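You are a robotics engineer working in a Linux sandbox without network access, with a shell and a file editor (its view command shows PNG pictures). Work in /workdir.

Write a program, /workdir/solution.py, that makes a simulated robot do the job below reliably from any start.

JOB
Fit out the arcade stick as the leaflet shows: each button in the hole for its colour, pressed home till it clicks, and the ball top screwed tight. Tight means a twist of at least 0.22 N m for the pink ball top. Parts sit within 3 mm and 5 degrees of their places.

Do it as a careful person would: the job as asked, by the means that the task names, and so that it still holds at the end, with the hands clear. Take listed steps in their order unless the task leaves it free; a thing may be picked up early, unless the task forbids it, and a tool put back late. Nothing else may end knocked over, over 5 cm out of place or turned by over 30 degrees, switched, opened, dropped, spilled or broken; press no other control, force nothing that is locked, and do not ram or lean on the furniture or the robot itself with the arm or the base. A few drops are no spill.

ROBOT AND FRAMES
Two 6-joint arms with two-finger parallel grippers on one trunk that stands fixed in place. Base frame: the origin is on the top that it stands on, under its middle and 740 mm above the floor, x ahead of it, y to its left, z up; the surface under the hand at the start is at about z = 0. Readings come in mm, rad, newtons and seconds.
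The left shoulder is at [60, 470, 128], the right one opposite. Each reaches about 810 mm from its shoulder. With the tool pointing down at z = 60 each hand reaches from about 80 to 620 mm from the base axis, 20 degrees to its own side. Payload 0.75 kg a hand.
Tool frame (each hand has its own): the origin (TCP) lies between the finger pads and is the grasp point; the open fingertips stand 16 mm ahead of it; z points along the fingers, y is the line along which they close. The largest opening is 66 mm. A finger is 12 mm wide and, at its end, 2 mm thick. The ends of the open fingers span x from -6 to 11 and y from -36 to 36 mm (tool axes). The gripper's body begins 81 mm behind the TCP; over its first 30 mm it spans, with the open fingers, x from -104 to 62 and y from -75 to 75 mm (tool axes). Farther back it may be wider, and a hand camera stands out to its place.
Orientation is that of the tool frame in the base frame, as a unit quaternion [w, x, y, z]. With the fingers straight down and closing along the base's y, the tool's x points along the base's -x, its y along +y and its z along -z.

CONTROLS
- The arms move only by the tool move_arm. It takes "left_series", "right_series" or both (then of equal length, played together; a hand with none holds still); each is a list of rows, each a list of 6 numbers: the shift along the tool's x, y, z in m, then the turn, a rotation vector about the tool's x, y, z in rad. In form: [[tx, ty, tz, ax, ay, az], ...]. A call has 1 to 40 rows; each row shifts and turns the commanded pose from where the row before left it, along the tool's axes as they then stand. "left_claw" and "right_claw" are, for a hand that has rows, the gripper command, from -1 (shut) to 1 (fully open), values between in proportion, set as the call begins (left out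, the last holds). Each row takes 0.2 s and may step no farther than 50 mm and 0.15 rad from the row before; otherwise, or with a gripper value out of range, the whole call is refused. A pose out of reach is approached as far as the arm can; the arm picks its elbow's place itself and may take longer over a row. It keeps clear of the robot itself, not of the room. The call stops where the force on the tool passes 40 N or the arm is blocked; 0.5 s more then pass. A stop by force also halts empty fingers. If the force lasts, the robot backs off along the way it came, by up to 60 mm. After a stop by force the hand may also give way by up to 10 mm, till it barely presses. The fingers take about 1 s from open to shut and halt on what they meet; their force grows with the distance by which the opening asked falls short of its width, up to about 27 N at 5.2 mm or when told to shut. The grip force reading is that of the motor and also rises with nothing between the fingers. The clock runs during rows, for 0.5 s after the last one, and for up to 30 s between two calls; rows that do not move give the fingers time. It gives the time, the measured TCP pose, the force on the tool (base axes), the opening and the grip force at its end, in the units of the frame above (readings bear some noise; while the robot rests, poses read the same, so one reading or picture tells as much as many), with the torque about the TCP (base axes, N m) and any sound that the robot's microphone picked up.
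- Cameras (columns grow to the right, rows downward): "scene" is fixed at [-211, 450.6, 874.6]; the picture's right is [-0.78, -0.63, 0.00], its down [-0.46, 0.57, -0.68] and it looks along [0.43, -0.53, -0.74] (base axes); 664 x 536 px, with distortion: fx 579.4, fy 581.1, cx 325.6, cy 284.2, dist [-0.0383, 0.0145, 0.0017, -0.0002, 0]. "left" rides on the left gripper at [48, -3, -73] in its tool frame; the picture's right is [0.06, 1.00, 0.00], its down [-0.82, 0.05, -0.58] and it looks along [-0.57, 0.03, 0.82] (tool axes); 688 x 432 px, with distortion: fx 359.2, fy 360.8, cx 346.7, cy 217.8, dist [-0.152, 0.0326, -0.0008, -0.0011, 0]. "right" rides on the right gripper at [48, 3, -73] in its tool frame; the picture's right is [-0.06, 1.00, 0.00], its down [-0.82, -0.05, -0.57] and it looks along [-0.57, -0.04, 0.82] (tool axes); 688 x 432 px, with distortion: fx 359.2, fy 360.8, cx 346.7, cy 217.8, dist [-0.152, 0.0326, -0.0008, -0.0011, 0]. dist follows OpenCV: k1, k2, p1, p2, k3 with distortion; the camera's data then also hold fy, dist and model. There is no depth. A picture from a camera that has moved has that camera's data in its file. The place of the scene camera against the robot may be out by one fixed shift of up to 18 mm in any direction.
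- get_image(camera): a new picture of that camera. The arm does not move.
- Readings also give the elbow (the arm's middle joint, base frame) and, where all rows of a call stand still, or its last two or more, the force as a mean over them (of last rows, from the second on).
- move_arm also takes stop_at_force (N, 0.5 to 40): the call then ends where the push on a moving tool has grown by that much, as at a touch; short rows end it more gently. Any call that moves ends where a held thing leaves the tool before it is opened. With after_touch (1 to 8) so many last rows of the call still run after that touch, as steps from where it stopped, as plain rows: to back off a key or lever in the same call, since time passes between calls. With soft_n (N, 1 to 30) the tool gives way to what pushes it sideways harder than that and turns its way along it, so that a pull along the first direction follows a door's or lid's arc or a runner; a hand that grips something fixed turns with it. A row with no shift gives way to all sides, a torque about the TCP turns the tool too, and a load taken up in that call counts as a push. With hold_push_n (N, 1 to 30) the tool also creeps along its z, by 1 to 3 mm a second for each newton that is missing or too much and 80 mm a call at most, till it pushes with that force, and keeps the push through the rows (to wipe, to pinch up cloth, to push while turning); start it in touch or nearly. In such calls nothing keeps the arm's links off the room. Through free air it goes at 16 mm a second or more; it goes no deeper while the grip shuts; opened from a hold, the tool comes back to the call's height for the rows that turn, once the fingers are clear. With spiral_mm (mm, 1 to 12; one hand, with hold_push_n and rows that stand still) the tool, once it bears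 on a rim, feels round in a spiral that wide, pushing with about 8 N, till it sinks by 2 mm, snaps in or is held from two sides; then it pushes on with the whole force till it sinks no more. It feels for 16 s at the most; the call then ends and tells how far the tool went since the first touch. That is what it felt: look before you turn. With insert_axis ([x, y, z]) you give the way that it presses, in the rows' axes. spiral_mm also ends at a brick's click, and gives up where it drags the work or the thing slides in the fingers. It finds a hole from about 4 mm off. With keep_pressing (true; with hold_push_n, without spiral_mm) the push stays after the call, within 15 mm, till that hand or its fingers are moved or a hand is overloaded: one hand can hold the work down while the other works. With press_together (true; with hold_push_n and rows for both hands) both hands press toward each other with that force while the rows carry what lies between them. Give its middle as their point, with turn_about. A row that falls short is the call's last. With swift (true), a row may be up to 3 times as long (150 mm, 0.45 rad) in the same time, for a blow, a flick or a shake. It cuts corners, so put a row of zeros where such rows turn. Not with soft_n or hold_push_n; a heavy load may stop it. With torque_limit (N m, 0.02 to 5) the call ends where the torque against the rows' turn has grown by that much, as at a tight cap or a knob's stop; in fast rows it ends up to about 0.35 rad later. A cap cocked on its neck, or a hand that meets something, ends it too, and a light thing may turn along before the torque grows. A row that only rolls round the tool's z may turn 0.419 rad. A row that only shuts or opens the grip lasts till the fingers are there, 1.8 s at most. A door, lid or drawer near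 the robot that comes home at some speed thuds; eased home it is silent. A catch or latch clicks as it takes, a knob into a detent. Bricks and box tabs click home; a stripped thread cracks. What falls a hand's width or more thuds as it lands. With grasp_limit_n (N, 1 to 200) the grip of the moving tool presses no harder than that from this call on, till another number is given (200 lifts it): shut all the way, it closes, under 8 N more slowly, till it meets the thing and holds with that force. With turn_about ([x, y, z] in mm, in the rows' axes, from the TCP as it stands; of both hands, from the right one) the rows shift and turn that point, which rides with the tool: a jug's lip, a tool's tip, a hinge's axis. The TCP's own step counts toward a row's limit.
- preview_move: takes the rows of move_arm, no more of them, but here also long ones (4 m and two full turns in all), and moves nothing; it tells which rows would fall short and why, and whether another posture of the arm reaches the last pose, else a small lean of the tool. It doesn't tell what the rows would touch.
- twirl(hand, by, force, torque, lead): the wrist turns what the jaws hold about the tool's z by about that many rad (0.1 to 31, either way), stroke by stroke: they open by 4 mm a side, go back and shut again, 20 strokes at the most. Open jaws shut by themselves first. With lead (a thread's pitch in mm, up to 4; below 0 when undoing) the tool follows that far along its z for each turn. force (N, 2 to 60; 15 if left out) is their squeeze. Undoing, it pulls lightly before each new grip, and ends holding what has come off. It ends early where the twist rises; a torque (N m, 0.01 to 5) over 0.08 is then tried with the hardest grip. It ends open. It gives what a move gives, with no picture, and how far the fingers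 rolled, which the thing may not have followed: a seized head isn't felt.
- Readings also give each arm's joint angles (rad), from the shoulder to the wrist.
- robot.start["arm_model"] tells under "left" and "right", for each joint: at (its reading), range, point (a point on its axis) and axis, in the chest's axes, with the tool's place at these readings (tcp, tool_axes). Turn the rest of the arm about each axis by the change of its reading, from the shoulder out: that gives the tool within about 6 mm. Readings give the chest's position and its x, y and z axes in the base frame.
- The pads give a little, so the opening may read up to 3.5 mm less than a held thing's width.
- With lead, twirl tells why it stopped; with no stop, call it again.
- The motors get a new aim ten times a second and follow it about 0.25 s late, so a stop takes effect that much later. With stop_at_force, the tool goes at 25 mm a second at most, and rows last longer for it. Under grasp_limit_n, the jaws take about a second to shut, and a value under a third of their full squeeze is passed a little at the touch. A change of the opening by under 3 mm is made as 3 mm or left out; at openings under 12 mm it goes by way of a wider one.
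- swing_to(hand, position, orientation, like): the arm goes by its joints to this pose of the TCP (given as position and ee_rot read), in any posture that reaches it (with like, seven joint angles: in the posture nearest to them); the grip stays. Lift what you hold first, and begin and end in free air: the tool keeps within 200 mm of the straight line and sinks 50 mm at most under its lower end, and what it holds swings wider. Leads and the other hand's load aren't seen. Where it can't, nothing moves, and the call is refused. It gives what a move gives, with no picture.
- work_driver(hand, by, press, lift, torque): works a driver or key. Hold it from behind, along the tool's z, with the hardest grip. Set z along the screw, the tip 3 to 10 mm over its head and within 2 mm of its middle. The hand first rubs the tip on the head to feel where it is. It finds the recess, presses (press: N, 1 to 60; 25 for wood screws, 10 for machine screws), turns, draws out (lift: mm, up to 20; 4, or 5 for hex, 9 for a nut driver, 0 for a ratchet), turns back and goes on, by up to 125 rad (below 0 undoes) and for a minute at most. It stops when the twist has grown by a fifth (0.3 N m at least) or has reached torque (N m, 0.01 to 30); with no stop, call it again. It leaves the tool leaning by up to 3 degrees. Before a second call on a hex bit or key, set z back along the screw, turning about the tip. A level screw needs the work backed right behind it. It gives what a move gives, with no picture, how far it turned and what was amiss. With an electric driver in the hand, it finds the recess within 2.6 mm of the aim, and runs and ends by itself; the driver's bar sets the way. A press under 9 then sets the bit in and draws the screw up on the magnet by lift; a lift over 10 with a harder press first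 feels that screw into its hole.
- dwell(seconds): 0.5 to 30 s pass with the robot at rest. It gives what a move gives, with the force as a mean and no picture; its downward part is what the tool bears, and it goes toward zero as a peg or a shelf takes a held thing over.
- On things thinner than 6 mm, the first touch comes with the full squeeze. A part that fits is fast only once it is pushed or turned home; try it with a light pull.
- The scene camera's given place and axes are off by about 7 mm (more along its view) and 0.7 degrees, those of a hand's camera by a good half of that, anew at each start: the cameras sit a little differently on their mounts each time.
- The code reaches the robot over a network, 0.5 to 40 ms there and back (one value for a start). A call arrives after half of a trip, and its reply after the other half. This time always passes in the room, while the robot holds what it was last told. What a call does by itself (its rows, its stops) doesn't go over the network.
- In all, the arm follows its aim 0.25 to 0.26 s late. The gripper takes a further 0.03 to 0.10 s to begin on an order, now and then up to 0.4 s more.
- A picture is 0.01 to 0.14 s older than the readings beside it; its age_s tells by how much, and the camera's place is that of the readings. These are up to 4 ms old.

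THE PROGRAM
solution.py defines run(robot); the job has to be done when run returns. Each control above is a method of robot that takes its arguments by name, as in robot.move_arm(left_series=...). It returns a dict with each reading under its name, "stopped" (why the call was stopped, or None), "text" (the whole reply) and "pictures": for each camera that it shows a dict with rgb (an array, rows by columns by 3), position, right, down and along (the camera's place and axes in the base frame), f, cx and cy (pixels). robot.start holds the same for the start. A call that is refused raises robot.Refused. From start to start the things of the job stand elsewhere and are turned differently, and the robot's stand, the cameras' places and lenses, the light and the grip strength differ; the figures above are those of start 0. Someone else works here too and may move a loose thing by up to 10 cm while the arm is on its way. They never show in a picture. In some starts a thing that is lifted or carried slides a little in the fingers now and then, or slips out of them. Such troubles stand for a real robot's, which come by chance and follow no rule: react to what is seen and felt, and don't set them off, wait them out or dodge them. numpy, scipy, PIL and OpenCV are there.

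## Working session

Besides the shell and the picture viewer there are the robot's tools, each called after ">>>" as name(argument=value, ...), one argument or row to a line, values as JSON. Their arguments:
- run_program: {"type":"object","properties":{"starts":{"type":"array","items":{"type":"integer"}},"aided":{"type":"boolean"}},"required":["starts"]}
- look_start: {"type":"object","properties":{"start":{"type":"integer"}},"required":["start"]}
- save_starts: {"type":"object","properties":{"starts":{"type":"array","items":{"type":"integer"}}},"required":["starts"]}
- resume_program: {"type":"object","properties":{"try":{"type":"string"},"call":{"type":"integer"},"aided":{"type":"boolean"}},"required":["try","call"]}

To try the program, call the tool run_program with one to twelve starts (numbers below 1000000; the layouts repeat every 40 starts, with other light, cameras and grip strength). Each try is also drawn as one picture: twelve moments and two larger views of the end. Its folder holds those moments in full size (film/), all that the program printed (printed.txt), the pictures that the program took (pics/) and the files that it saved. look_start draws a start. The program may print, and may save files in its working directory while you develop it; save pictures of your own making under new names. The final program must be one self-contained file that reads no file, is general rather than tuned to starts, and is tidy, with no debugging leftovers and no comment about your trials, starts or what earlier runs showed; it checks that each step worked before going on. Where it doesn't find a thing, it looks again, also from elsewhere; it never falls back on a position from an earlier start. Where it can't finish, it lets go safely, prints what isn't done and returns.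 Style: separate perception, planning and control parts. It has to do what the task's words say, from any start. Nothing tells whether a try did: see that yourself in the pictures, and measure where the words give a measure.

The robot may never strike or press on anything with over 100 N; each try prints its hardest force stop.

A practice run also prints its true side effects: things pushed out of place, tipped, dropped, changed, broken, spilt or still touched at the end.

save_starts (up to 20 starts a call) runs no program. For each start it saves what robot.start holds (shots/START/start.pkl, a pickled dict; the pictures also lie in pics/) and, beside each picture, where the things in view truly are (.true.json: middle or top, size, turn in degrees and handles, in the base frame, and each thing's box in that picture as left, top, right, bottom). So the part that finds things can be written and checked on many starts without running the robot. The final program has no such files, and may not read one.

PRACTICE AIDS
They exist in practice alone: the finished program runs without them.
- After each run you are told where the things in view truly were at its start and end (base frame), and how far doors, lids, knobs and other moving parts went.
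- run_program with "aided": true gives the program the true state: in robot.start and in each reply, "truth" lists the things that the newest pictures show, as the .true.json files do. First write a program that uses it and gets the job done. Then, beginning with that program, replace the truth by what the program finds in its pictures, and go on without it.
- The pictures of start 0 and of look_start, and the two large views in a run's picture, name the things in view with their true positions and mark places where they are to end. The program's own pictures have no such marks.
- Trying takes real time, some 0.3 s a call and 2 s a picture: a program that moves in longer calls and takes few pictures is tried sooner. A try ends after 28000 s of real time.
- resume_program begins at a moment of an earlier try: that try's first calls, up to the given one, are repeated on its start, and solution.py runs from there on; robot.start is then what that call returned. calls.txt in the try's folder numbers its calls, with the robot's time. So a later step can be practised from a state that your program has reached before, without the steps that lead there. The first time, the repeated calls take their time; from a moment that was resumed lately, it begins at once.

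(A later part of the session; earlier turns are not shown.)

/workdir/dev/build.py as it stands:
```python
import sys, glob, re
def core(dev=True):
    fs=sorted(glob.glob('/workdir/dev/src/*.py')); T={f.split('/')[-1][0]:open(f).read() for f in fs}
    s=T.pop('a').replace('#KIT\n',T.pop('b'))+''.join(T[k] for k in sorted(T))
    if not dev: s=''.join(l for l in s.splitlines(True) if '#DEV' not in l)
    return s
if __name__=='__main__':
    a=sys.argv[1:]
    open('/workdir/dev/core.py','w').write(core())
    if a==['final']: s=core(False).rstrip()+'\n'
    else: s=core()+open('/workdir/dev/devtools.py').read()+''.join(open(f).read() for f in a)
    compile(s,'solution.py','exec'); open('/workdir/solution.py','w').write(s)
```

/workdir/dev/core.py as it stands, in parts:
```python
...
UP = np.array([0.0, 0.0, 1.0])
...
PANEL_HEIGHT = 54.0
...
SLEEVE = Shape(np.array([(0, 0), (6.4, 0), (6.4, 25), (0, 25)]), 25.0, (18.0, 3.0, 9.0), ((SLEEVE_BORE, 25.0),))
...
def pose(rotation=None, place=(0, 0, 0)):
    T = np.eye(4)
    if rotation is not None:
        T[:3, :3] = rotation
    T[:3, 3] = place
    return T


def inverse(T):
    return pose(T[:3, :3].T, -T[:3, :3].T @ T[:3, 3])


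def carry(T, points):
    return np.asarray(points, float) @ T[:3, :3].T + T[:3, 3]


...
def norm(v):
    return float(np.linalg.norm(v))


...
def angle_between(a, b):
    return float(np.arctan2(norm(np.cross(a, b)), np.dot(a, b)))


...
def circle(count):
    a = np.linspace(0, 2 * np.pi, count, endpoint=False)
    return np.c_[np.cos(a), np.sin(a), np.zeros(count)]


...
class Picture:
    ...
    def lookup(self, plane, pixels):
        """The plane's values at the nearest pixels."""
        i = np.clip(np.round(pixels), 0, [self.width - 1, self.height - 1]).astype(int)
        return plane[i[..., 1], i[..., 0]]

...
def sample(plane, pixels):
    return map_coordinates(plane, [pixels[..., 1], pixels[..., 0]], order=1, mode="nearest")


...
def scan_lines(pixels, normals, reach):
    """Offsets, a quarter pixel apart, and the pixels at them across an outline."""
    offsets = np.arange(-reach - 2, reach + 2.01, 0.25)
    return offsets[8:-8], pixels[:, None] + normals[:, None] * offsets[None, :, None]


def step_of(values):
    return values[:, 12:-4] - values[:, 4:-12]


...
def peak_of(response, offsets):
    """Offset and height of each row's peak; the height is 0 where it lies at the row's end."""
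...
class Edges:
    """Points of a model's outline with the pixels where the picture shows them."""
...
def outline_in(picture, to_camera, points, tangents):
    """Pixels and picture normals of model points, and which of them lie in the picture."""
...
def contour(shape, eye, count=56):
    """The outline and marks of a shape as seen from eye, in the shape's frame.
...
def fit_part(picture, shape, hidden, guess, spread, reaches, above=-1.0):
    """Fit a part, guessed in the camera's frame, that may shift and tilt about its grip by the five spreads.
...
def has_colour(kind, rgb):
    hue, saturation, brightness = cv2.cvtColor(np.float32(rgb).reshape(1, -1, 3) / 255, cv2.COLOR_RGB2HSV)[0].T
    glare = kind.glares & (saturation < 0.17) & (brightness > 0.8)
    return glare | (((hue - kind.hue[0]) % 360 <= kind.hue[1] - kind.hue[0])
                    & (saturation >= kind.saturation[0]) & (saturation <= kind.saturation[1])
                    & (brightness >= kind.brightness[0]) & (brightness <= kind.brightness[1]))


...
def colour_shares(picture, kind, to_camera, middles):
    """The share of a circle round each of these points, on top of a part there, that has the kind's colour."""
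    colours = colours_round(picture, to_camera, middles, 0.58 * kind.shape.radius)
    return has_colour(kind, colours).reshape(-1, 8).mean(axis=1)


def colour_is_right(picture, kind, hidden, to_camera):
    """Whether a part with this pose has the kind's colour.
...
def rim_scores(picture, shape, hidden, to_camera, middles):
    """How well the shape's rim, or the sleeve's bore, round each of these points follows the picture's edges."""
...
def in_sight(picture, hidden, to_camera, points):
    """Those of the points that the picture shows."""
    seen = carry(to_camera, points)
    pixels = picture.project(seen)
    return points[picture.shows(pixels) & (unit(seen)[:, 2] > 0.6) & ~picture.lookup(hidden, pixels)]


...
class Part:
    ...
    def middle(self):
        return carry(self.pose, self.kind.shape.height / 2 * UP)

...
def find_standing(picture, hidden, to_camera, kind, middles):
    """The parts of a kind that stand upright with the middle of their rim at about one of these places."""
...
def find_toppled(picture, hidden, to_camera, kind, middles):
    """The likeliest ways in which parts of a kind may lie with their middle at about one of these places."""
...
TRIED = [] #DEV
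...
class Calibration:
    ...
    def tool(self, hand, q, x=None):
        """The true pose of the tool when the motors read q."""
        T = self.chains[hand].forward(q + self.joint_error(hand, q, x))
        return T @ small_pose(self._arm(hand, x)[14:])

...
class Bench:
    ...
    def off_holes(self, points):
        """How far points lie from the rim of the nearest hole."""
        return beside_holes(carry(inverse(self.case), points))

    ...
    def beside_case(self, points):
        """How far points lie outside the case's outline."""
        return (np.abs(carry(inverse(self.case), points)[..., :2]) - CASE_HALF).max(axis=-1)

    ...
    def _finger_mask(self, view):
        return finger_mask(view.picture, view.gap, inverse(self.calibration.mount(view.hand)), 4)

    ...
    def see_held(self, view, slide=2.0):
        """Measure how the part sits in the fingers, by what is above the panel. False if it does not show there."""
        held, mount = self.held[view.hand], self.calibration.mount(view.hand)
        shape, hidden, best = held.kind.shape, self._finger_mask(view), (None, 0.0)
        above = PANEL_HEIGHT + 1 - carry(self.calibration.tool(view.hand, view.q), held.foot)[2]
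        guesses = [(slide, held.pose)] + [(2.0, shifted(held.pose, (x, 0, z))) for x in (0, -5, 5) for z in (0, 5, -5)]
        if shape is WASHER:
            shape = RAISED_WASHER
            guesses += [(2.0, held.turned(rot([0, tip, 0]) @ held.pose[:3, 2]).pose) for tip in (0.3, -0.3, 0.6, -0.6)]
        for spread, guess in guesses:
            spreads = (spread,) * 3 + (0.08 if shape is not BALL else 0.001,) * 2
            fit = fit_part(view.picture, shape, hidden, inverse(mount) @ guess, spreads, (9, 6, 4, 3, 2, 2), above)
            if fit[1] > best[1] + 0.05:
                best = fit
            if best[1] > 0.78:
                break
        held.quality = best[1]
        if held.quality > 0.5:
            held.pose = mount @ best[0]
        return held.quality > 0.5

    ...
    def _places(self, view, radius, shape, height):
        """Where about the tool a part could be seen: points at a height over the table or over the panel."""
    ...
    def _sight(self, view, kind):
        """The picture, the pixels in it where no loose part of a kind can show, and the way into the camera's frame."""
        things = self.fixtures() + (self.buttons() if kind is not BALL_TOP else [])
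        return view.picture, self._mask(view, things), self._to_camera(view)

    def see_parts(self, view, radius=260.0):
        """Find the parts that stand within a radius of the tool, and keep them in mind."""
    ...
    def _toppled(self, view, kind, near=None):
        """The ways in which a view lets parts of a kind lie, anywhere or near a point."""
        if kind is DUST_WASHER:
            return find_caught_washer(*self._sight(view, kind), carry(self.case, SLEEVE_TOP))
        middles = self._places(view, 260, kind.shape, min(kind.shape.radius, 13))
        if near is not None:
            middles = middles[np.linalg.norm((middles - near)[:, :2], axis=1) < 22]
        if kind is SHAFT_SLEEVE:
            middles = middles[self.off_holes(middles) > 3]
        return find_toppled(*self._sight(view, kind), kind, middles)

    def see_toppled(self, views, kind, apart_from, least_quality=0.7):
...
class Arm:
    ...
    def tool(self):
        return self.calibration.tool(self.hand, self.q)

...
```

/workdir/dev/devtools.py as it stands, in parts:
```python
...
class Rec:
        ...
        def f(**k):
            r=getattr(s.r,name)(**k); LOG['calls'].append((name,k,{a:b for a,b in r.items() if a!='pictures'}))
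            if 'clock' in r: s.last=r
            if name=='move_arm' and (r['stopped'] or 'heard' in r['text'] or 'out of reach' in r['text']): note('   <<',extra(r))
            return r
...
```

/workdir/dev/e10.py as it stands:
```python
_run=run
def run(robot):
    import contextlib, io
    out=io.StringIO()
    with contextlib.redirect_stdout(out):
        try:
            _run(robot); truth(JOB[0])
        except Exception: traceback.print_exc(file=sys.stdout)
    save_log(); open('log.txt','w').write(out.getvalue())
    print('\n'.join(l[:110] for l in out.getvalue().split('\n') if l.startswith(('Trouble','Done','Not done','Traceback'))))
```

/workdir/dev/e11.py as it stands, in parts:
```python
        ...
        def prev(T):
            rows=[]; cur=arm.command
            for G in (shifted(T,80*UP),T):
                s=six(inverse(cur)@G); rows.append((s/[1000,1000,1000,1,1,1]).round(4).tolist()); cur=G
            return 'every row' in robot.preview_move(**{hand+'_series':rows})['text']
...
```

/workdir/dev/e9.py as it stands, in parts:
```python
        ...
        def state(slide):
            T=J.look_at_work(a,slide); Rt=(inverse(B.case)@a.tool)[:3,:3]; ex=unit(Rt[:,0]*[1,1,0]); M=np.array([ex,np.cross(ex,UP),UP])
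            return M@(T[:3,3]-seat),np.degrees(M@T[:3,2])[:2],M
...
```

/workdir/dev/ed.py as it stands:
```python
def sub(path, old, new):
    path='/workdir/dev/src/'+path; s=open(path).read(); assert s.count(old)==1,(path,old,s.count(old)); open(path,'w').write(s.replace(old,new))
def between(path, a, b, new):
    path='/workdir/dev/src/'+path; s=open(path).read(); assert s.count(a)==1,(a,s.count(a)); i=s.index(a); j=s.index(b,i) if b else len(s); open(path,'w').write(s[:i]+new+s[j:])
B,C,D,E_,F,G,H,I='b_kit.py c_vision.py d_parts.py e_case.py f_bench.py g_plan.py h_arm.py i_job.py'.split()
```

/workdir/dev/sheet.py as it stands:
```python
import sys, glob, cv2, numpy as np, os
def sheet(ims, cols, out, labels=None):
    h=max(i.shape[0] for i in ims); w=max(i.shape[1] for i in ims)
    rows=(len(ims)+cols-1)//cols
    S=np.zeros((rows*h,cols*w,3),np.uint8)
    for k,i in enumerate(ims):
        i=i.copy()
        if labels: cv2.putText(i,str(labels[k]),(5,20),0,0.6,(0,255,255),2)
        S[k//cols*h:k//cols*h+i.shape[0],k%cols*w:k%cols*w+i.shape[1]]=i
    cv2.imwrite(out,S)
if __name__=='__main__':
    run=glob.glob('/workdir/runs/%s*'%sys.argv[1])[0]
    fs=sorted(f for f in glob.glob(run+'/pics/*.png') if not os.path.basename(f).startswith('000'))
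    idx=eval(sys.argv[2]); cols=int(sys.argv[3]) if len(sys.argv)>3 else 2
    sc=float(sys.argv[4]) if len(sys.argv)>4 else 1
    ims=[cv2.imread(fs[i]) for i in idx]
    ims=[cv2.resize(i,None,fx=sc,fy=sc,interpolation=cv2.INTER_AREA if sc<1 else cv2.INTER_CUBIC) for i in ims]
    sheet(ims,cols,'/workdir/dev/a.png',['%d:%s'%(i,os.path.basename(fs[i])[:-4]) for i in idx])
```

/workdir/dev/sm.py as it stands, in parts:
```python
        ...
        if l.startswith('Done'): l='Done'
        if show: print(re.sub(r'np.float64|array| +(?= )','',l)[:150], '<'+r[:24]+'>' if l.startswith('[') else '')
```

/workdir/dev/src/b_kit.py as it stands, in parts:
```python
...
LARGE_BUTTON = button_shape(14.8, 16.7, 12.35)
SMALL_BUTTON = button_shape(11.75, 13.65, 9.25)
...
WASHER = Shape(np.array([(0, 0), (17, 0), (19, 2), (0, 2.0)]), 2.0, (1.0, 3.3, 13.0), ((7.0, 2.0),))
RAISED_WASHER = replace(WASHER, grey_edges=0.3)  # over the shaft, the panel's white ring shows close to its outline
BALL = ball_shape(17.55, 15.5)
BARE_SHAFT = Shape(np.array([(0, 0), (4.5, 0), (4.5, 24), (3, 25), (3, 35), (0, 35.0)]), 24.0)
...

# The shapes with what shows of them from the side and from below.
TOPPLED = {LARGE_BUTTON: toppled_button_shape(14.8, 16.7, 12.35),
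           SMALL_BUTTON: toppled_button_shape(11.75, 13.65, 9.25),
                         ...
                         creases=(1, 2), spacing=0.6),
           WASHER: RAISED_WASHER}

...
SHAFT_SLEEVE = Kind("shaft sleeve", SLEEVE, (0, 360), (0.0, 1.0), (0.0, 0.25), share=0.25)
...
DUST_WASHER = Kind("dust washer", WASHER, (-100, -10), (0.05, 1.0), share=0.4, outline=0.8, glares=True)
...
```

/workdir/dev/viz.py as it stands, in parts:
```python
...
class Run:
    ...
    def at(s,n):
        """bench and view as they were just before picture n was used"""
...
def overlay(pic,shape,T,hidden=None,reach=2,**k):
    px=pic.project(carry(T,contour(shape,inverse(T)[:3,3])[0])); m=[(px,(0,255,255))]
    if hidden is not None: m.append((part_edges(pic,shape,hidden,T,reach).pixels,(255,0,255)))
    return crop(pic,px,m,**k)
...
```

View /workdir/dev/a.png

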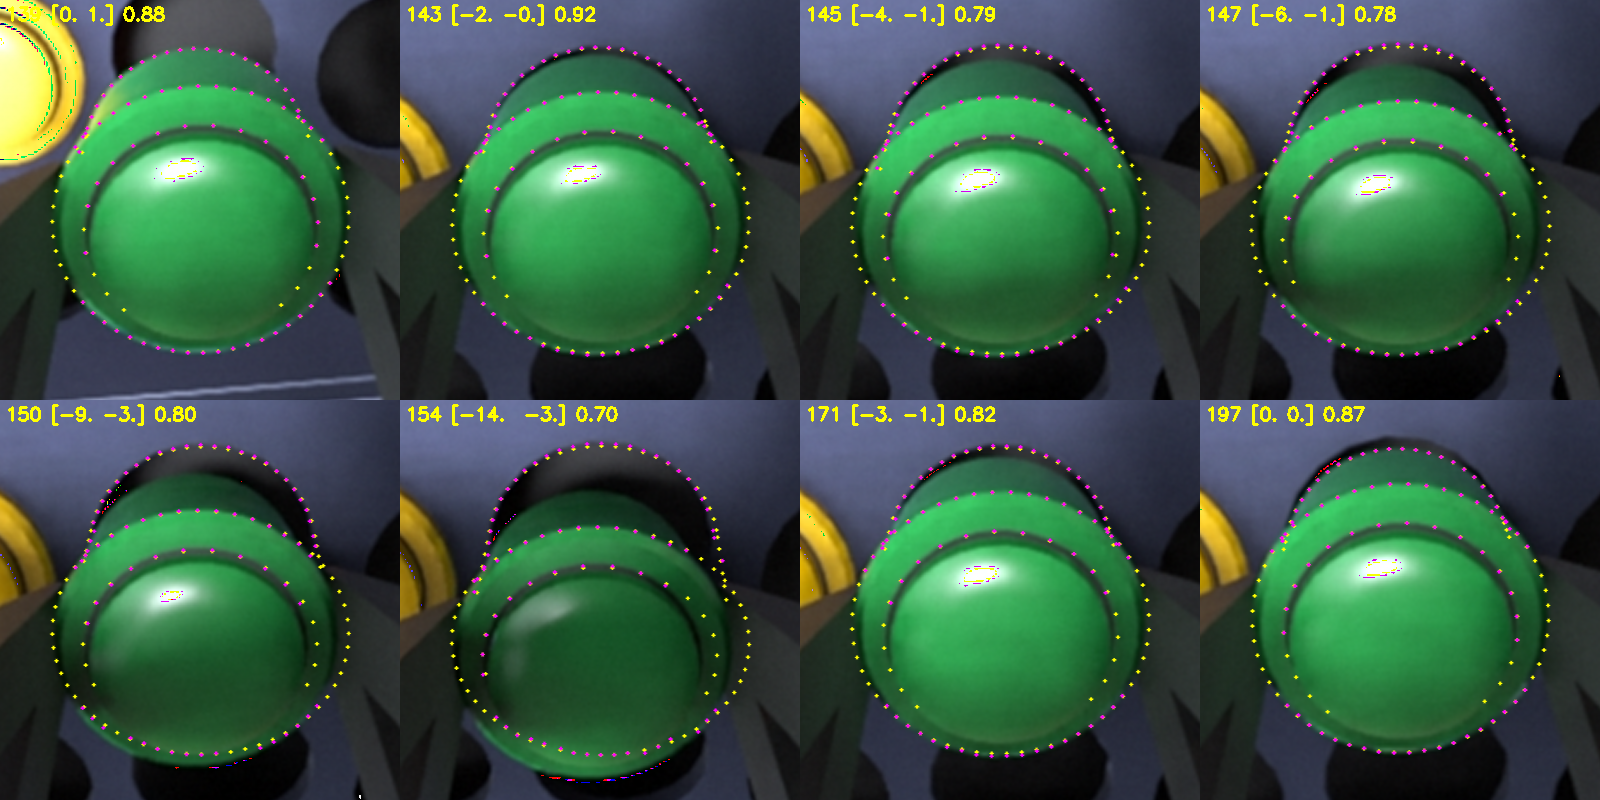

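```bash
cd /workdir/dev && cat > t8.py <<'EOF'
from viz import *
import core, warnings; warnings.simplefilter('ignore')
from multiprocessing import Pool
base_edges=core.part_edges
CUR={}
def inner_edges(picture, shape, hidden, to_camera, reach, above=-1.0, count=56):
    points, tangents, marked = contour(shape, inverse(to_camera)[:3, 3], count)
    pixels, normals, inside = outline_in(picture, to_camera, points, tangents)
    inside &= ~picture.lookup(hidden, pixels) & (points[:, 2] > above)
    offsets, lines = scan_lines(pixels, normals, reach)
    values = np.array([sample(picture.smooth[..., k], lines) for k in range(3)])
    steps = np.array([step_of(v) for v in values]) / np.sqrt(values.mean(axis=(0, 2)) + 4)[:, None]
    shade = steps.mean(axis=0)
    change = np.sqrt((shape.grey_edges * shade) ** 2 + 3 * ((steps - shade) ** 2).mean(axis=0))
    own = has_colour(CUR['kind'], values.transpose(1,2,0)).reshape(values.shape[1:])
    change = change * np.where(own[:, 16:] | own[:, :-16], 1.0, 0.3)
    response = np.where(marked[:, None], shade, change)
    offset, height = peak_of(response * (1 - 0.35 * (offsets / reach) ** 2), offsets)
    ok = inside & (height > 0.45)
    return Edges(points[ok], (pixels + offset[:, None] * normals)[ok], normals[ok], int(inside.sum()))
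def measure(b,v,prev,prevq,mode,slide):
    h=b.held[v.hand]; h.pose=prev.copy(); shape=h.kind.shape; CUR['kind']=h.kind
    shape.grey_edges=0.3 if 'g' in mode else 1.0
    core.part_edges=inner_edges if 'i' in mode else base_edges
    if 'n' in mode and slide<1:
        mount=b.calibration.mount(v.hand); above = PANEL_HEIGHT + 1 - carry(b.calibration.tool(v.hand, v.q), h.foot)[2]
        T,q=fit_part(v.picture,shape,b._finger_mask(v),inverse(mount)@prev,(slide,)*3+(0.08,)*2,(2,2),above)
        if q>0.78: return mount@T,q
    b.see_held(v,slide); return h.pose.copy(),h.quality
MODES=('b','n','g','i','ni')
def one(d):
    R=Run(d.split('/')[-1]); out=[]; last=None; state={}
    for n in sorted(R.views):
        vv=R.views[n]
        if not vv['held'] or 'button' not in vv['held'][0]: last=None; continue
        b,v=R.at(n); h=b.held[v.hand]; start=h.pose.copy()
        fresh=last is None; last=n
        z=carry(b.calibration.tool(v.hand,v.q),h.foot)[2]-54
        if z<-1: continue
        row=[]
        for m in MODES:
            if fresh:
                T,q=measure(b,v,start,0,m,2.0); state[m]=(T,q,T)
            else:
                T,q=measure(b,v,*state[m][:2],m,0.7); state[m]=(T,q,state[m][2])
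            T0=state[m][2]; row.append((*(T[:3,3]-T0[:3,3]),np.degrees(angle_between(T[:3,2],T0[:3,2])),q))
        out.append((d.split('/')[-1],n,h.kind.name,fresh,row))
    return out
if __name__=='__main__':
    ds=sorted(sum([glob.glob('/workdir/runs/%s_*'%k) for k in ('044','045')],[]))
    res=sum(Pool(2).map(one,ds,1),[]); pickle.dump(res,open('t8.pkl','wb'))
    for i,m in enumerate(MODES):
        a=np.array([r[4][i] for r in res if not r[3]]); f=np.array([r[4][i] for r in res if r[3]])
        print(m,len(a),'|dx|',np.percentile(abs(a[:,0]),[50,90,97,99,100]),'tilt',np.percentile(a[:,3],[50,90,97,99,100]),'q',np.percentile(a[:,4],[0,1,10,50]),'fresh q',np.percentile(f[:,4],[0,1,10,50]))
EOF
time python3 t8.py
```

```text
b 352 |dx| [0.05 0.33 3.07 5.36 8.59] tilt [ 0.16  0.56  5.51  9.51 14.97] q [0.7  0.77 0.88 0.93] fresh q [0.79 0.82 0.88 0.92]
n 352 |dx| [0.04 0.14 0.35 0.8  3.45] tilt [0.15 0.33 0.64 1.8  8.86] q [0.82 0.84 0.89 0.93] fresh q [0.79 0.82 0.88 0.92]
g 352 |dx| [0.07 0.2  0.41 0.89 3.45] tilt [0.14 0.33 0.72 2.02 8.83] q [0.82 0.86 0.89 0.94] fresh q [0.8  0.82 0.87 0.93]
i 352 |dx| [0.05 0.16 0.42 0.92 3.44] tilt [0.18 0.41 0.8  3.69 8.86] q [0.8  0.84 0.88 0.92] fresh q [0.68 0.78 0.87 0.92]
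ni 352 |dx| [0.05 0.16 0.41 0.76 3.44] tilt [0.17 0.37 0.77 3.9  8.86] q [0.79 0.85 0.88 0.93] fresh q [0.68 0.78 0.87 0.92]
real	3m4.260s
user	5m42.043s
sys	0m3.902s
```

```bash
cd /workdir/dev && python3 - <<'EOF'
import pickle,numpy as np
np.set_printoptions(precision=1,suppress=True,linewidth=200)
res=pickle.load(open('t8.pkl','rb'))
for r in res:
    a=np.array(r[4])
    if not r[3] and (a[:,3].max()>1.3 or abs(a[:,0]).max()>0.7): print(r[0],r[1],r[2][:12].ljust(12),'dx',a[:,0],'tilt',a[:,3],'q',(a[:,4]*100).round())
EOF
```

```text
044_start198 144 green button dx [ 1.7 -0.1  0.  -0.1 -0.1] tilt [2.9 0.2 0.1 0.3 0.3] q [87. 88. 88. 87. 85.]
044_start198 146 green button dx [ 3.1 -0.   0.   0.   0. ] tilt [6.7 0.3 0.2 0.3 0.3] q [84. 89. 89. 88. 89.]
044_start214 133 green button dx [ 1.4 -0.   0.1 -0.  -0. ] tilt [2.6 0.5 0.3 0.5 0.4] q [93. 90. 90. 90. 90.]
044_start214 135 green button dx [2.9 0.1 0.1 0.1 0.1] tilt [4.4 0.4 0.2 0.4 0.4] q [88. 94. 95. 94. 93.]
045_start218 46 small white  dx [3.5 3.5 3.4 3.4 3.4] tilt [8.9 8.9 8.8 8.9 8.9] q [94. 94. 97. 94. 94.]
045_start221 279 green button dx [ 1.1 -0.1  0.  -0.1 -0.1] tilt [2.  0.2 0.1 0.2 0.2] q [85. 90. 95. 91. 91.]
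045_start221 281 green button dx [ 1.9 -0.   0.  -0.  -0. ] tilt [3.4 0.2 0.1 0.1 0.1] q [88. 92. 96. 93. 93.]
045_start221 283 green button dx [3.  0.  0.1 0.  0. ] tilt [5.2 0.1 0.1 0.1 0.1] q [81. 95. 96. 95. 93.]
045_start221 286 green button dx [4.  0.1 0.1 0.1 0.1] tilt [9.1 0.1 0.  0.1 0.1] q [80. 95. 95. 95. 95.]
045_start222 31 small white  dx [0.5 0.5 0.5 0.6 0.6] tilt [1.4 1.3 1.3 1.4 1.4] q [94. 94. 92. 94. 94.]
045_start222 56 small orange dx [1.  1.  1.  0.9 0.9] tilt [2.5 2.3 2.6 2.4 2.2] q [100. 100. 100.  96.  95.]
045_start222 143 green button dx [ 1.5 -0.1  0.  -0.1 -0.1] tilt [2.4 0.3 0.1 0.3 0.2] q [92. 90. 90. 88. 88.]
045_start222 145 green button dx [2.8 0.  0.1 0.  0. ] tilt [4.5 0.4 0.2 0.3 0.3] q [79. 90. 90. 90. 90.]
045_start222 147 green button dx [ 4.  -0.   0.1  0.   0. ] tilt [6.  0.3 0.2 0.2 0.2] q [78. 90. 90. 90. 90.]
045_start222 150 green button dx [ 5.2 -0.   0.   0.   0. ] tilt [9.4 0.3 0.2 0.2 0.2] q [80. 92. 92. 92. 92.]
045_start222 152 green button dx [6.2 0.6 0.8 0.9 0.7] tilt [10.6  1.3  1.5  1.7  1.3] q [81. 93. 92. 90. 93.]
045_start222 154 green button dx [8.6 0.1 0.1 0.  0. ] tilt [15.   0.2  0.2  0.1  0.2] q [70. 90. 92. 90. 90.]
045_start222 171 green button dx [ 1.9 -0.   0.  -0.1 -0.1] tilt [3.3 0.4 0.2 0.4 0.4] q [82. 86. 86. 86. 86.]
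045_start222 173 green button dx [ 1.9 -0.   0.  -0.  -0. ] tilt [3.  0.4 0.3 0.5 0.4] q [86. 86. 86. 86. 86.]
045_start222 175 green button dx [ 2.7  0.   0.1 -0.  -0. ] tilt [4.2 0.3 0.3 0.3 0.3] q [87. 86. 86. 85. 85.]
045_start222 177 green button dx [ 3.8 -0.   0.  -0.  -0. ] tilt [6.1 0.3 0.2 0.3 0.3] q [78. 86. 86. 85. 85.]
045_start222 179 green button dx [ 5.5 -0.   0.1 -0.  -0. ] tilt [9.7 0.2 0.2 0.2 0.2] q [74. 88. 88. 88. 88.]
045_start222 181 green button dx [ 7.  -0.   0.1 -0.  -0. ] tilt [14.6  0.2  0.1  0.2  0.2] q [73. 91. 91. 91. 91.]
045_start222 183 green button dx [ 3.5 -0.1 -0.  -0.2 -0.2] tilt [5.8 0.3 0.1 0.2 0.1] q [77. 82. 87. 89. 88.]
045_start224 59 small orange dx [-1.3 -1.2 -1.3 -1.3 -1.2] tilt [3.8 3.4 3.8 3.7 3.4] q [92. 93. 94. 92. 92.]
045_start224 63 small orange dx [-1.3 -1.3 -1.3 -1.3 -1.3] tilt [3.7 3.7 3.8 3.7 3.7] q [94. 94. 97. 94. 93.]
045_start225 168 green button dx [ 1.4 -0.2  0.  -0.2 -0.2] tilt [2.2 0.2 0.2 0.3 0.2] q [95. 93. 95. 93. 93.]
045_start227 60 small orange dx [ 0.   0.   0.1 -0.3 -0.3] tilt [0.4 0.4 0.3 4.3 4.4] q [ 84.  84. 100.  95.  95.]
045_start227 62 small orange dx [-0.  -0.   0.1  0.1 -0.3] tilt [0.2 0.3 0.2 0.4 4.4] q [ 84.  84. 100.  81.  98.]
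045_start227 84 small white  dx [ 0.1  0.1  0.1 -0.1 -0.1] tilt [0.2 0.2 0.3 4.2 4.2] q [82. 82. 97. 90. 90.]
```

```bash
cd /workdir/dev && sed -e "s/^MODES=.*/MODES=('b','g')/" -e "s/if z<-1: continue/pass/" -e "s/h.kind.name,fresh,row))/h.kind.name,fresh,row,z))/" -e "s/('044','045')/('039','040','041','043')/" t8.py > t9.py && time python3 t9.py && python3 - <<'EOF'
import pickle,numpy as np
np.set_printoptions(precision=1,suppress=True,linewidth=200)
res=pickle.load(open('/workdir/dev/t8.pkl','rb'))
for sunk in (0,1):
  rows=[r for r in res if not r[3] and (r[5]<-1)==sunk]
  a=np.array([r[4] for r in rows]); print('sunk',sunk,len(a),'q',np.percentile(a[:,:,4],[0,1,10,50],axis=0).T*100, 'diff',np.percentile(np.linalg.norm(a[:,0,:3]-a[:,1,:3],axis=1),[50,90,99,100])*10)
  for r in rows:
    a=np.array(r[4])
    if np.linalg.norm(a[0,:3]-a[1,:3])>0.8: print(r[0],r[1],r[2][:12].ljust(12),'z %.1f'%r[5],'dx',a[:,0],'dz',a[:,2],'tilt',a[:,3],'q',(a[:,4]*100).round())
EOF
```

```text
b 735 |dx| [0.1  0.48 0.96 1.81 4.5 ] tilt [ 0.27  1.1   2.63  4.64 10.81] q [0.78 0.84 0.88 0.93] fresh q [0.78 0.84 0.88 0.92]
g 735 |dx| [0.12 0.47 0.82 1.59 2.92] tilt [0.25 1.08 2.03 3.65 7.9 ] q [0.8  0.86 0.9  0.93] fresh q [0.78 0.82 0.88 0.92]
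sunk 0 402 q [[78.4 84.4 88.5 92.9]
 [84.1 87.1 89.5 93.1]] diff [ 1.   2.6 25.  51.7]
039_start17 165 green button z 2.8 dx [1.2 0.1] dz [-1.3 -0.2] tilt [1.8 0.1] q [95. 93.]
039_start25 178 green button z 1.7 dx [ 1.4 -0. ] dz [-1.   0.1] tilt [2.2 0.1] q [93. 93.]
041_start188 138 green button z 2.5 dx [ 1.8 -0. ] dz [-1.4  0.2] tilt [2.8 0.2] q [89. 94.]
041_start188 140 green button z 1.6 dx [3.1 0. ] dz [-2.6  0.1] tilt [4.5 0.4] q [86. 96.]
041_start189 141 green button z 2.4 dx [ 1.5 -0. ] dz [-1.   0.3] tilt [2.6 0.2] q [89. 90.]
041_start189 143 green button z 2.2 dx [ 3.3 -0. ] dz [0.5 0.2] tilt [7.3 0.3] q [80. 93.]
041_start189 145 green button z 2.2 dx [ 4.3 -0. ] dz [2.8 0. ] tilt [10.8  0.1] q [80. 92.]
041_start189 149 green button z 2.1 dx [3.  1.6] dz [3.4 4.6] tilt [4.7 2.2] q [90. 93.]
041_start189 151 green button z 2.6 dx [4.5 1.6] dz [2.2 4.6] tilt [7.4 2.3] q [78. 93.]
sunk 1 333 q [[78.6 83.8 88.3 93.1]
 [80.  85.2 89.5 93.2]] diff [1.6 3.8 6.3 7.4]
real	2m18.496s
user	4m20.016s
sys	0m6.760s
```

```bash
cd /workdir/dev && python3 - <<'EOF'
from ed import *
sub(B,'''RAISED_WASHER = replace(WASHER, grey_edges=0.3)  # over the shaft, the panel's white ring shows close to its outline
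''','')
sub(B,'''# The shapes with what shows of them from the side and from below.
''','''# Over its place, a hole's rim or the white ring shows close to a part's outline, so its colour counts for more.
RAISED = {shape: replace(shape, grey_edges=0.3) for shape in (LARGE_BUTTON, SMALL_BUTTON, WASHER)}

# The shapes with what shows of them from the side and from below.
''')
sub(B,'WASHER: RAISED_WASHER}','WASHER: RAISED[WASHER]}')
sub(D,'RAISED_WASHER','RAISED[WASHER]')
sub(F,'''        shape, hidden, best = held.kind.shape, self._finger_mask(view), (None, 0.0)
''','''        shape, hidden, best = RAISED.get(held.kind.shape, held.kind.shape), self._finger_mask(view), (None, 0.0)
''')
sub(F,'''        if shape is WASHER:
            shape = RAISED_WASHER
''','''        if held.kind is DUST_WASHER:
''')
sub(F,'''        return find_toppled(*self._sight(view, kind), kind, middles)
''','''        return [part for part in find_toppled(*self._sight(view, kind), kind, middles)
                if part.middle[2] < PANEL_HEIGHT - 15 or self.beside_case(part.middle) < -4]
''')
EOF
cd /workdir && python3 dev/build.py dev/e10.py && cd dev && python3 viz.py 045_start225 "[409,411,413,426]" 2; cat > t5.py <<'EOF'
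from viz import *
R=Run('045_start225')
ns=[n for n in sorted(R.views) if 354<n<414]
for n in ns:
    b,v=R.at(n); f=b._toppled(v,SHAFT_SLEEVE); s=[p for p in b.see_parts(v) if p.kind is SHAFT_SLEEVE]
    if f or s: print(n,f[:1],s)
EOF
python3 t5.py
```

```text
357 [shaft sleeve [ 169.9 -488.8   -3.4] q0.66 FALLEN? 93 axis [-0.    1.   -0.06]] []
362 [shaft sleeve [338.8  17.1  60.5] q0.68 FALLEN? 102 axis [ 0.09 -0.97 -0.22]] []
365 [shaft sleeve [340.9 -18.3  64.9] q0.66 FALLEN? 106 axis [-0.07  0.96 -0.28]] []
368 [shaft sleeve [349.5   2.3  44.6] q0.65 FALLEN? 8 axis [ 0.07 -0.13  0.99]] []
371 [shaft sleeve [350.8  -4.6  40.8] q0.70 FALLEN? 9 axis [ 0.16 -0.02  0.99]] []
373 [shaft sleeve [370.8  -8.3  59.9] q0.63 FALLEN? 92 axis [-0.97  0.25 -0.05]] []
377 [shaft sleeve [ 425.7 -139.9   55.4] q0.62 FALLEN? 76 axis [ 0.13 -0.96  0.23]] []
381 [shaft sleeve [ 165.8 -485.1   -0.3] q0.64 FALLEN? 83 axis [-0.    0.99  0.12]] []
387 [shaft sleeve [250.4 353.7 -10.9] q0.63 FALLEN? 63 axis [-0.89 -0.04  0.45]] []
393 [shaft sleeve [ 166.9 -487.5  -11.5] q0.66 FALLEN? 11 axis [-0.09  0.18  0.98]] []
395 [shaft sleeve [269.9 357.   -7. ] q0.56 FALLEN? 10 axis [0.1  0.15 0.98]] []
405 [shaft sleeve [ 166.9 -457.2  -16. ] q0.63 FALLEN? 8 axis [-0.09  0.11  0.99]] []
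409 [shaft sleeve [151.2 185.2   7.9] q0.63 FALLEN? 74 axis [-0.95 -0.16  0.27]] []
413 [shaft sleeve [350.9  14.1  57.2] q0.62 FALLEN? 84 axis [-0.98 -0.17  0.09]] []Traceback (most recent call last):
  File "/workdir/dev/viz.py", line 38, in <module>
    a=sys.argv; Run(a[1]).show(list(eval(a[2])),int(a[3]) if len(a)>3 else 3,*([eval(a[4])] if len(a)>4 else []))
                ~~~~~~~~~~~~~~^^^^^^^^^^^^^^^^^^^^^^^^^^^^^^^^^^^^^^^^^^^^^^^^^^^^^^^^^^^^^^^^^^^^^^^^^^^^^^^^^^^
  File "/workdir/dev/viz.py", line 25, in show
    sheet([cv2.resize(s.rgb(n)[crop[2]:crop[3],crop[0]:crop[1],::-1],None,fx=crop[4],fy=crop[4],interpolation=cv2.INTER_CUBIC if crop[4]>=1 else cv2.INTER_AREA) for n in ns],cols,'/workdir/dev/a.png',[str(n) for n in ns])
                      ~~~~~^^^
  File "/workdir/dev/viz.py", line 12, in rgb
    def rgb(s,n): return cv2.imread(s.file[n])[...,::-1].copy()
                                    ~~~~~~^^^
KeyError: 426
```

View /workdir/dev/a.png

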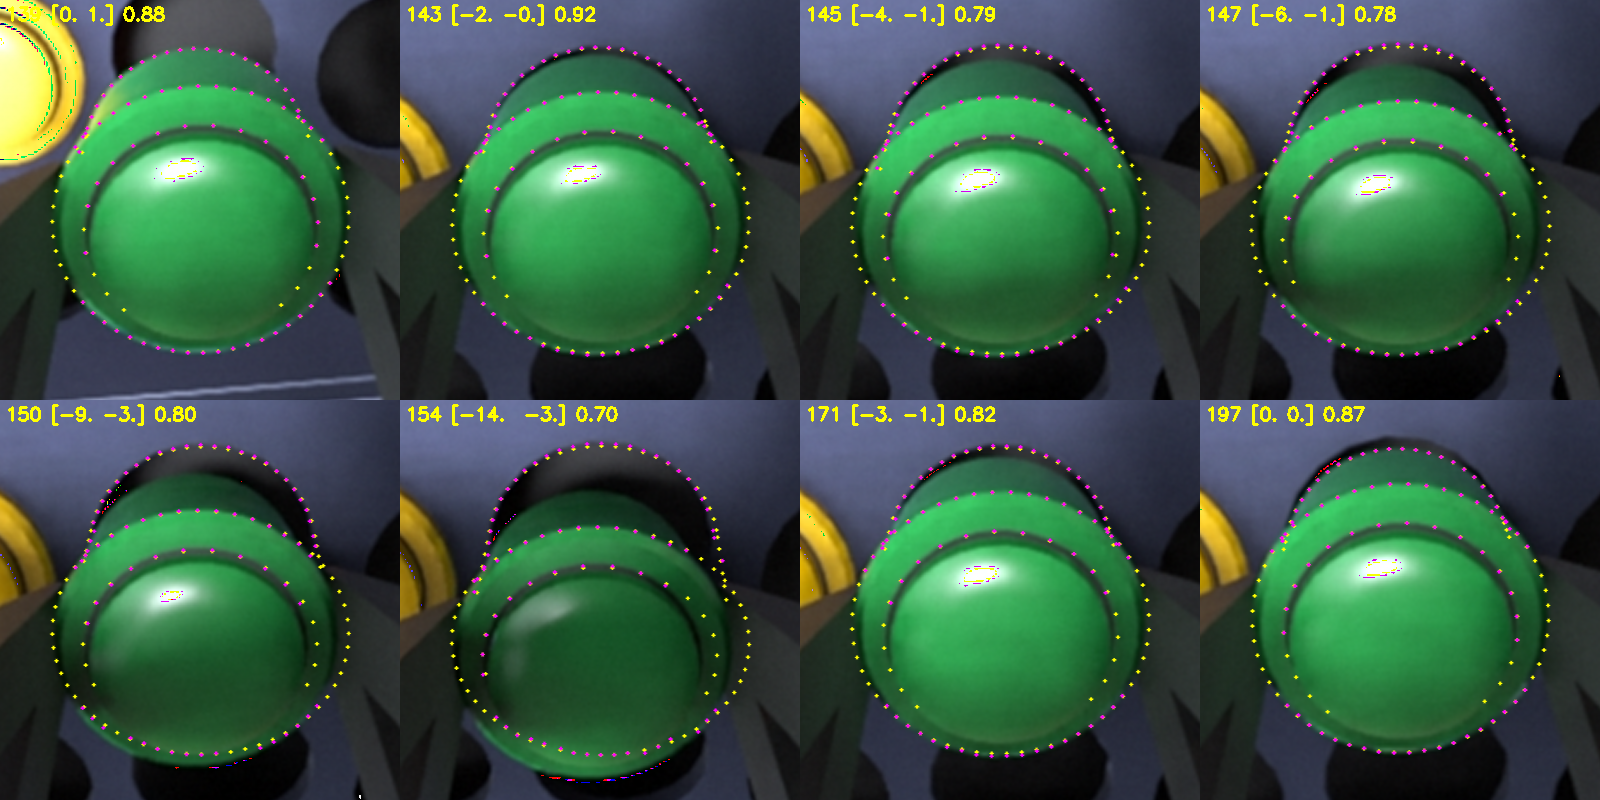

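```bash
cd /workdir/dev && cat > t5.py <<'EOF'
from viz import *
import core, warnings; warnings.simplefilter('ignore')
ims=[];labels=[]
for run,rng,foot in (('045_start225',(306,354),[341.0,-0.3,54]),('045_start226',(294,345),[332,-7,54])):
    R=Run(run)
    for n in [n for n in sorted(R.views) if rng[0]<n<rng[1]]:
        b,v=R.at(n)
        pic,hid,tc=b._sight(v,SHAFT_SLEEVE)
        if len(in_sight(pic,hid,tc,np.array([foot+25*UP,foot])))<2: continue
        rims=b._places(v,260,SLEEVE,25); rims=rims[b.off_holes(rims)>0]
        near=in_sight(pic,hid,tc,rims[np.linalg.norm((rims-foot)[:,:2],axis=1)<8])
        if not len(near): continue
        core.TRIED.clear()
        sh=colour_shares(pic,SHAFT_SLEEVE,tc,near); sc=rim_scores(pic,SLEEVE,hid,tc,near)
        f=find_standing(pic,hid,tc,SHAFT_SLEEVE,rims)
        T,q=max((fit_part(pic,SLEEVE,hid,tc@pose(None,foot+d),(3,3,1.5,.01,.01),(4,3,2,2)) for d in [np.zeros(3),*3*circle(6)]),key=lambda f:f[1])
        print(run,n,'best score %.2f share there %.2f'%(sc.max(),sh[sc.argmax()]),near[sc.argmax()],f,'direct',(inverse(tc)@T)[:3,3],round(q,2),colour_is_right(pic,SHAFT_SLEEVE,hid,T),[(t[1],round(t[2],2),round(t[3],2),t[4]) for t in core.TRIED if norm((t[1]-foot)[:2])<15])
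        ims.append(overlay(pic,SLEEVE,T,None,size=300,gamma=0.7)); labels.append('%d %.2f'%(n,q))
sheet(ims[:15],5,'/workdir/dev/a.png',labels[:15])
EOF
python3 t5.py | sed 's/np.float64//g; s/array//g; s/np.True_/T/g; s/np.False_/F/g'
```

```text
045_start225 314 best score 0.83 share there 0.75 [340.38  -2.11  79.  ] [] direct [344.07  -0.29  50.52] 0.8 True [(([344.38,  -1.03,  50.47]), (0.83), 0.63, True), (([328.7 ,  -5.34,  54.71]), (0.42), 0.61, True)]
045_start225 317 best score 0.80 share there 0.75 [340.38   0.49  79.  ] [] direct [343.39  -1.59  51.24] 0.67 True [(([343.64,  -1.68,  51.  ]), (0.8), 0.67, True), (([329.68,   3.14,  55.38]), (0.4), 0.59, True)]
045_start226 296 best score 0.79 share there 0.88 [332.9   -7.22  79.  ] [] direct [332.51  -6.57  51.58] 0.72 True [(([332.55,  -6.58,  51.43]), (0.79), 0.69, True), (([323.28, -14.53,  54.55]), (0.59), 0.56, True)]
045_start226 302 best score 0.74 share there 0.75 [331.24  -5.79  79.  ] [shaft sleeve [334.4  -6.2  51. ] q0.75] direct [334.81  -6.22  50.66] 0.78 True [(([334.44,  -6.21,  50.97]), (0.74), 0.75, True), (([321.77, -10.53,  54.61]), (0.45), 0.64, True)]
045_start226 305 best score 0.87 share there 0.50 [331.1   -7.34  79.  ] [] direct [334.26  -7.89  50.85] 0.68 True [(([334.18,  -7.86,  50.93]), (0.87), 0.68, True)]
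```

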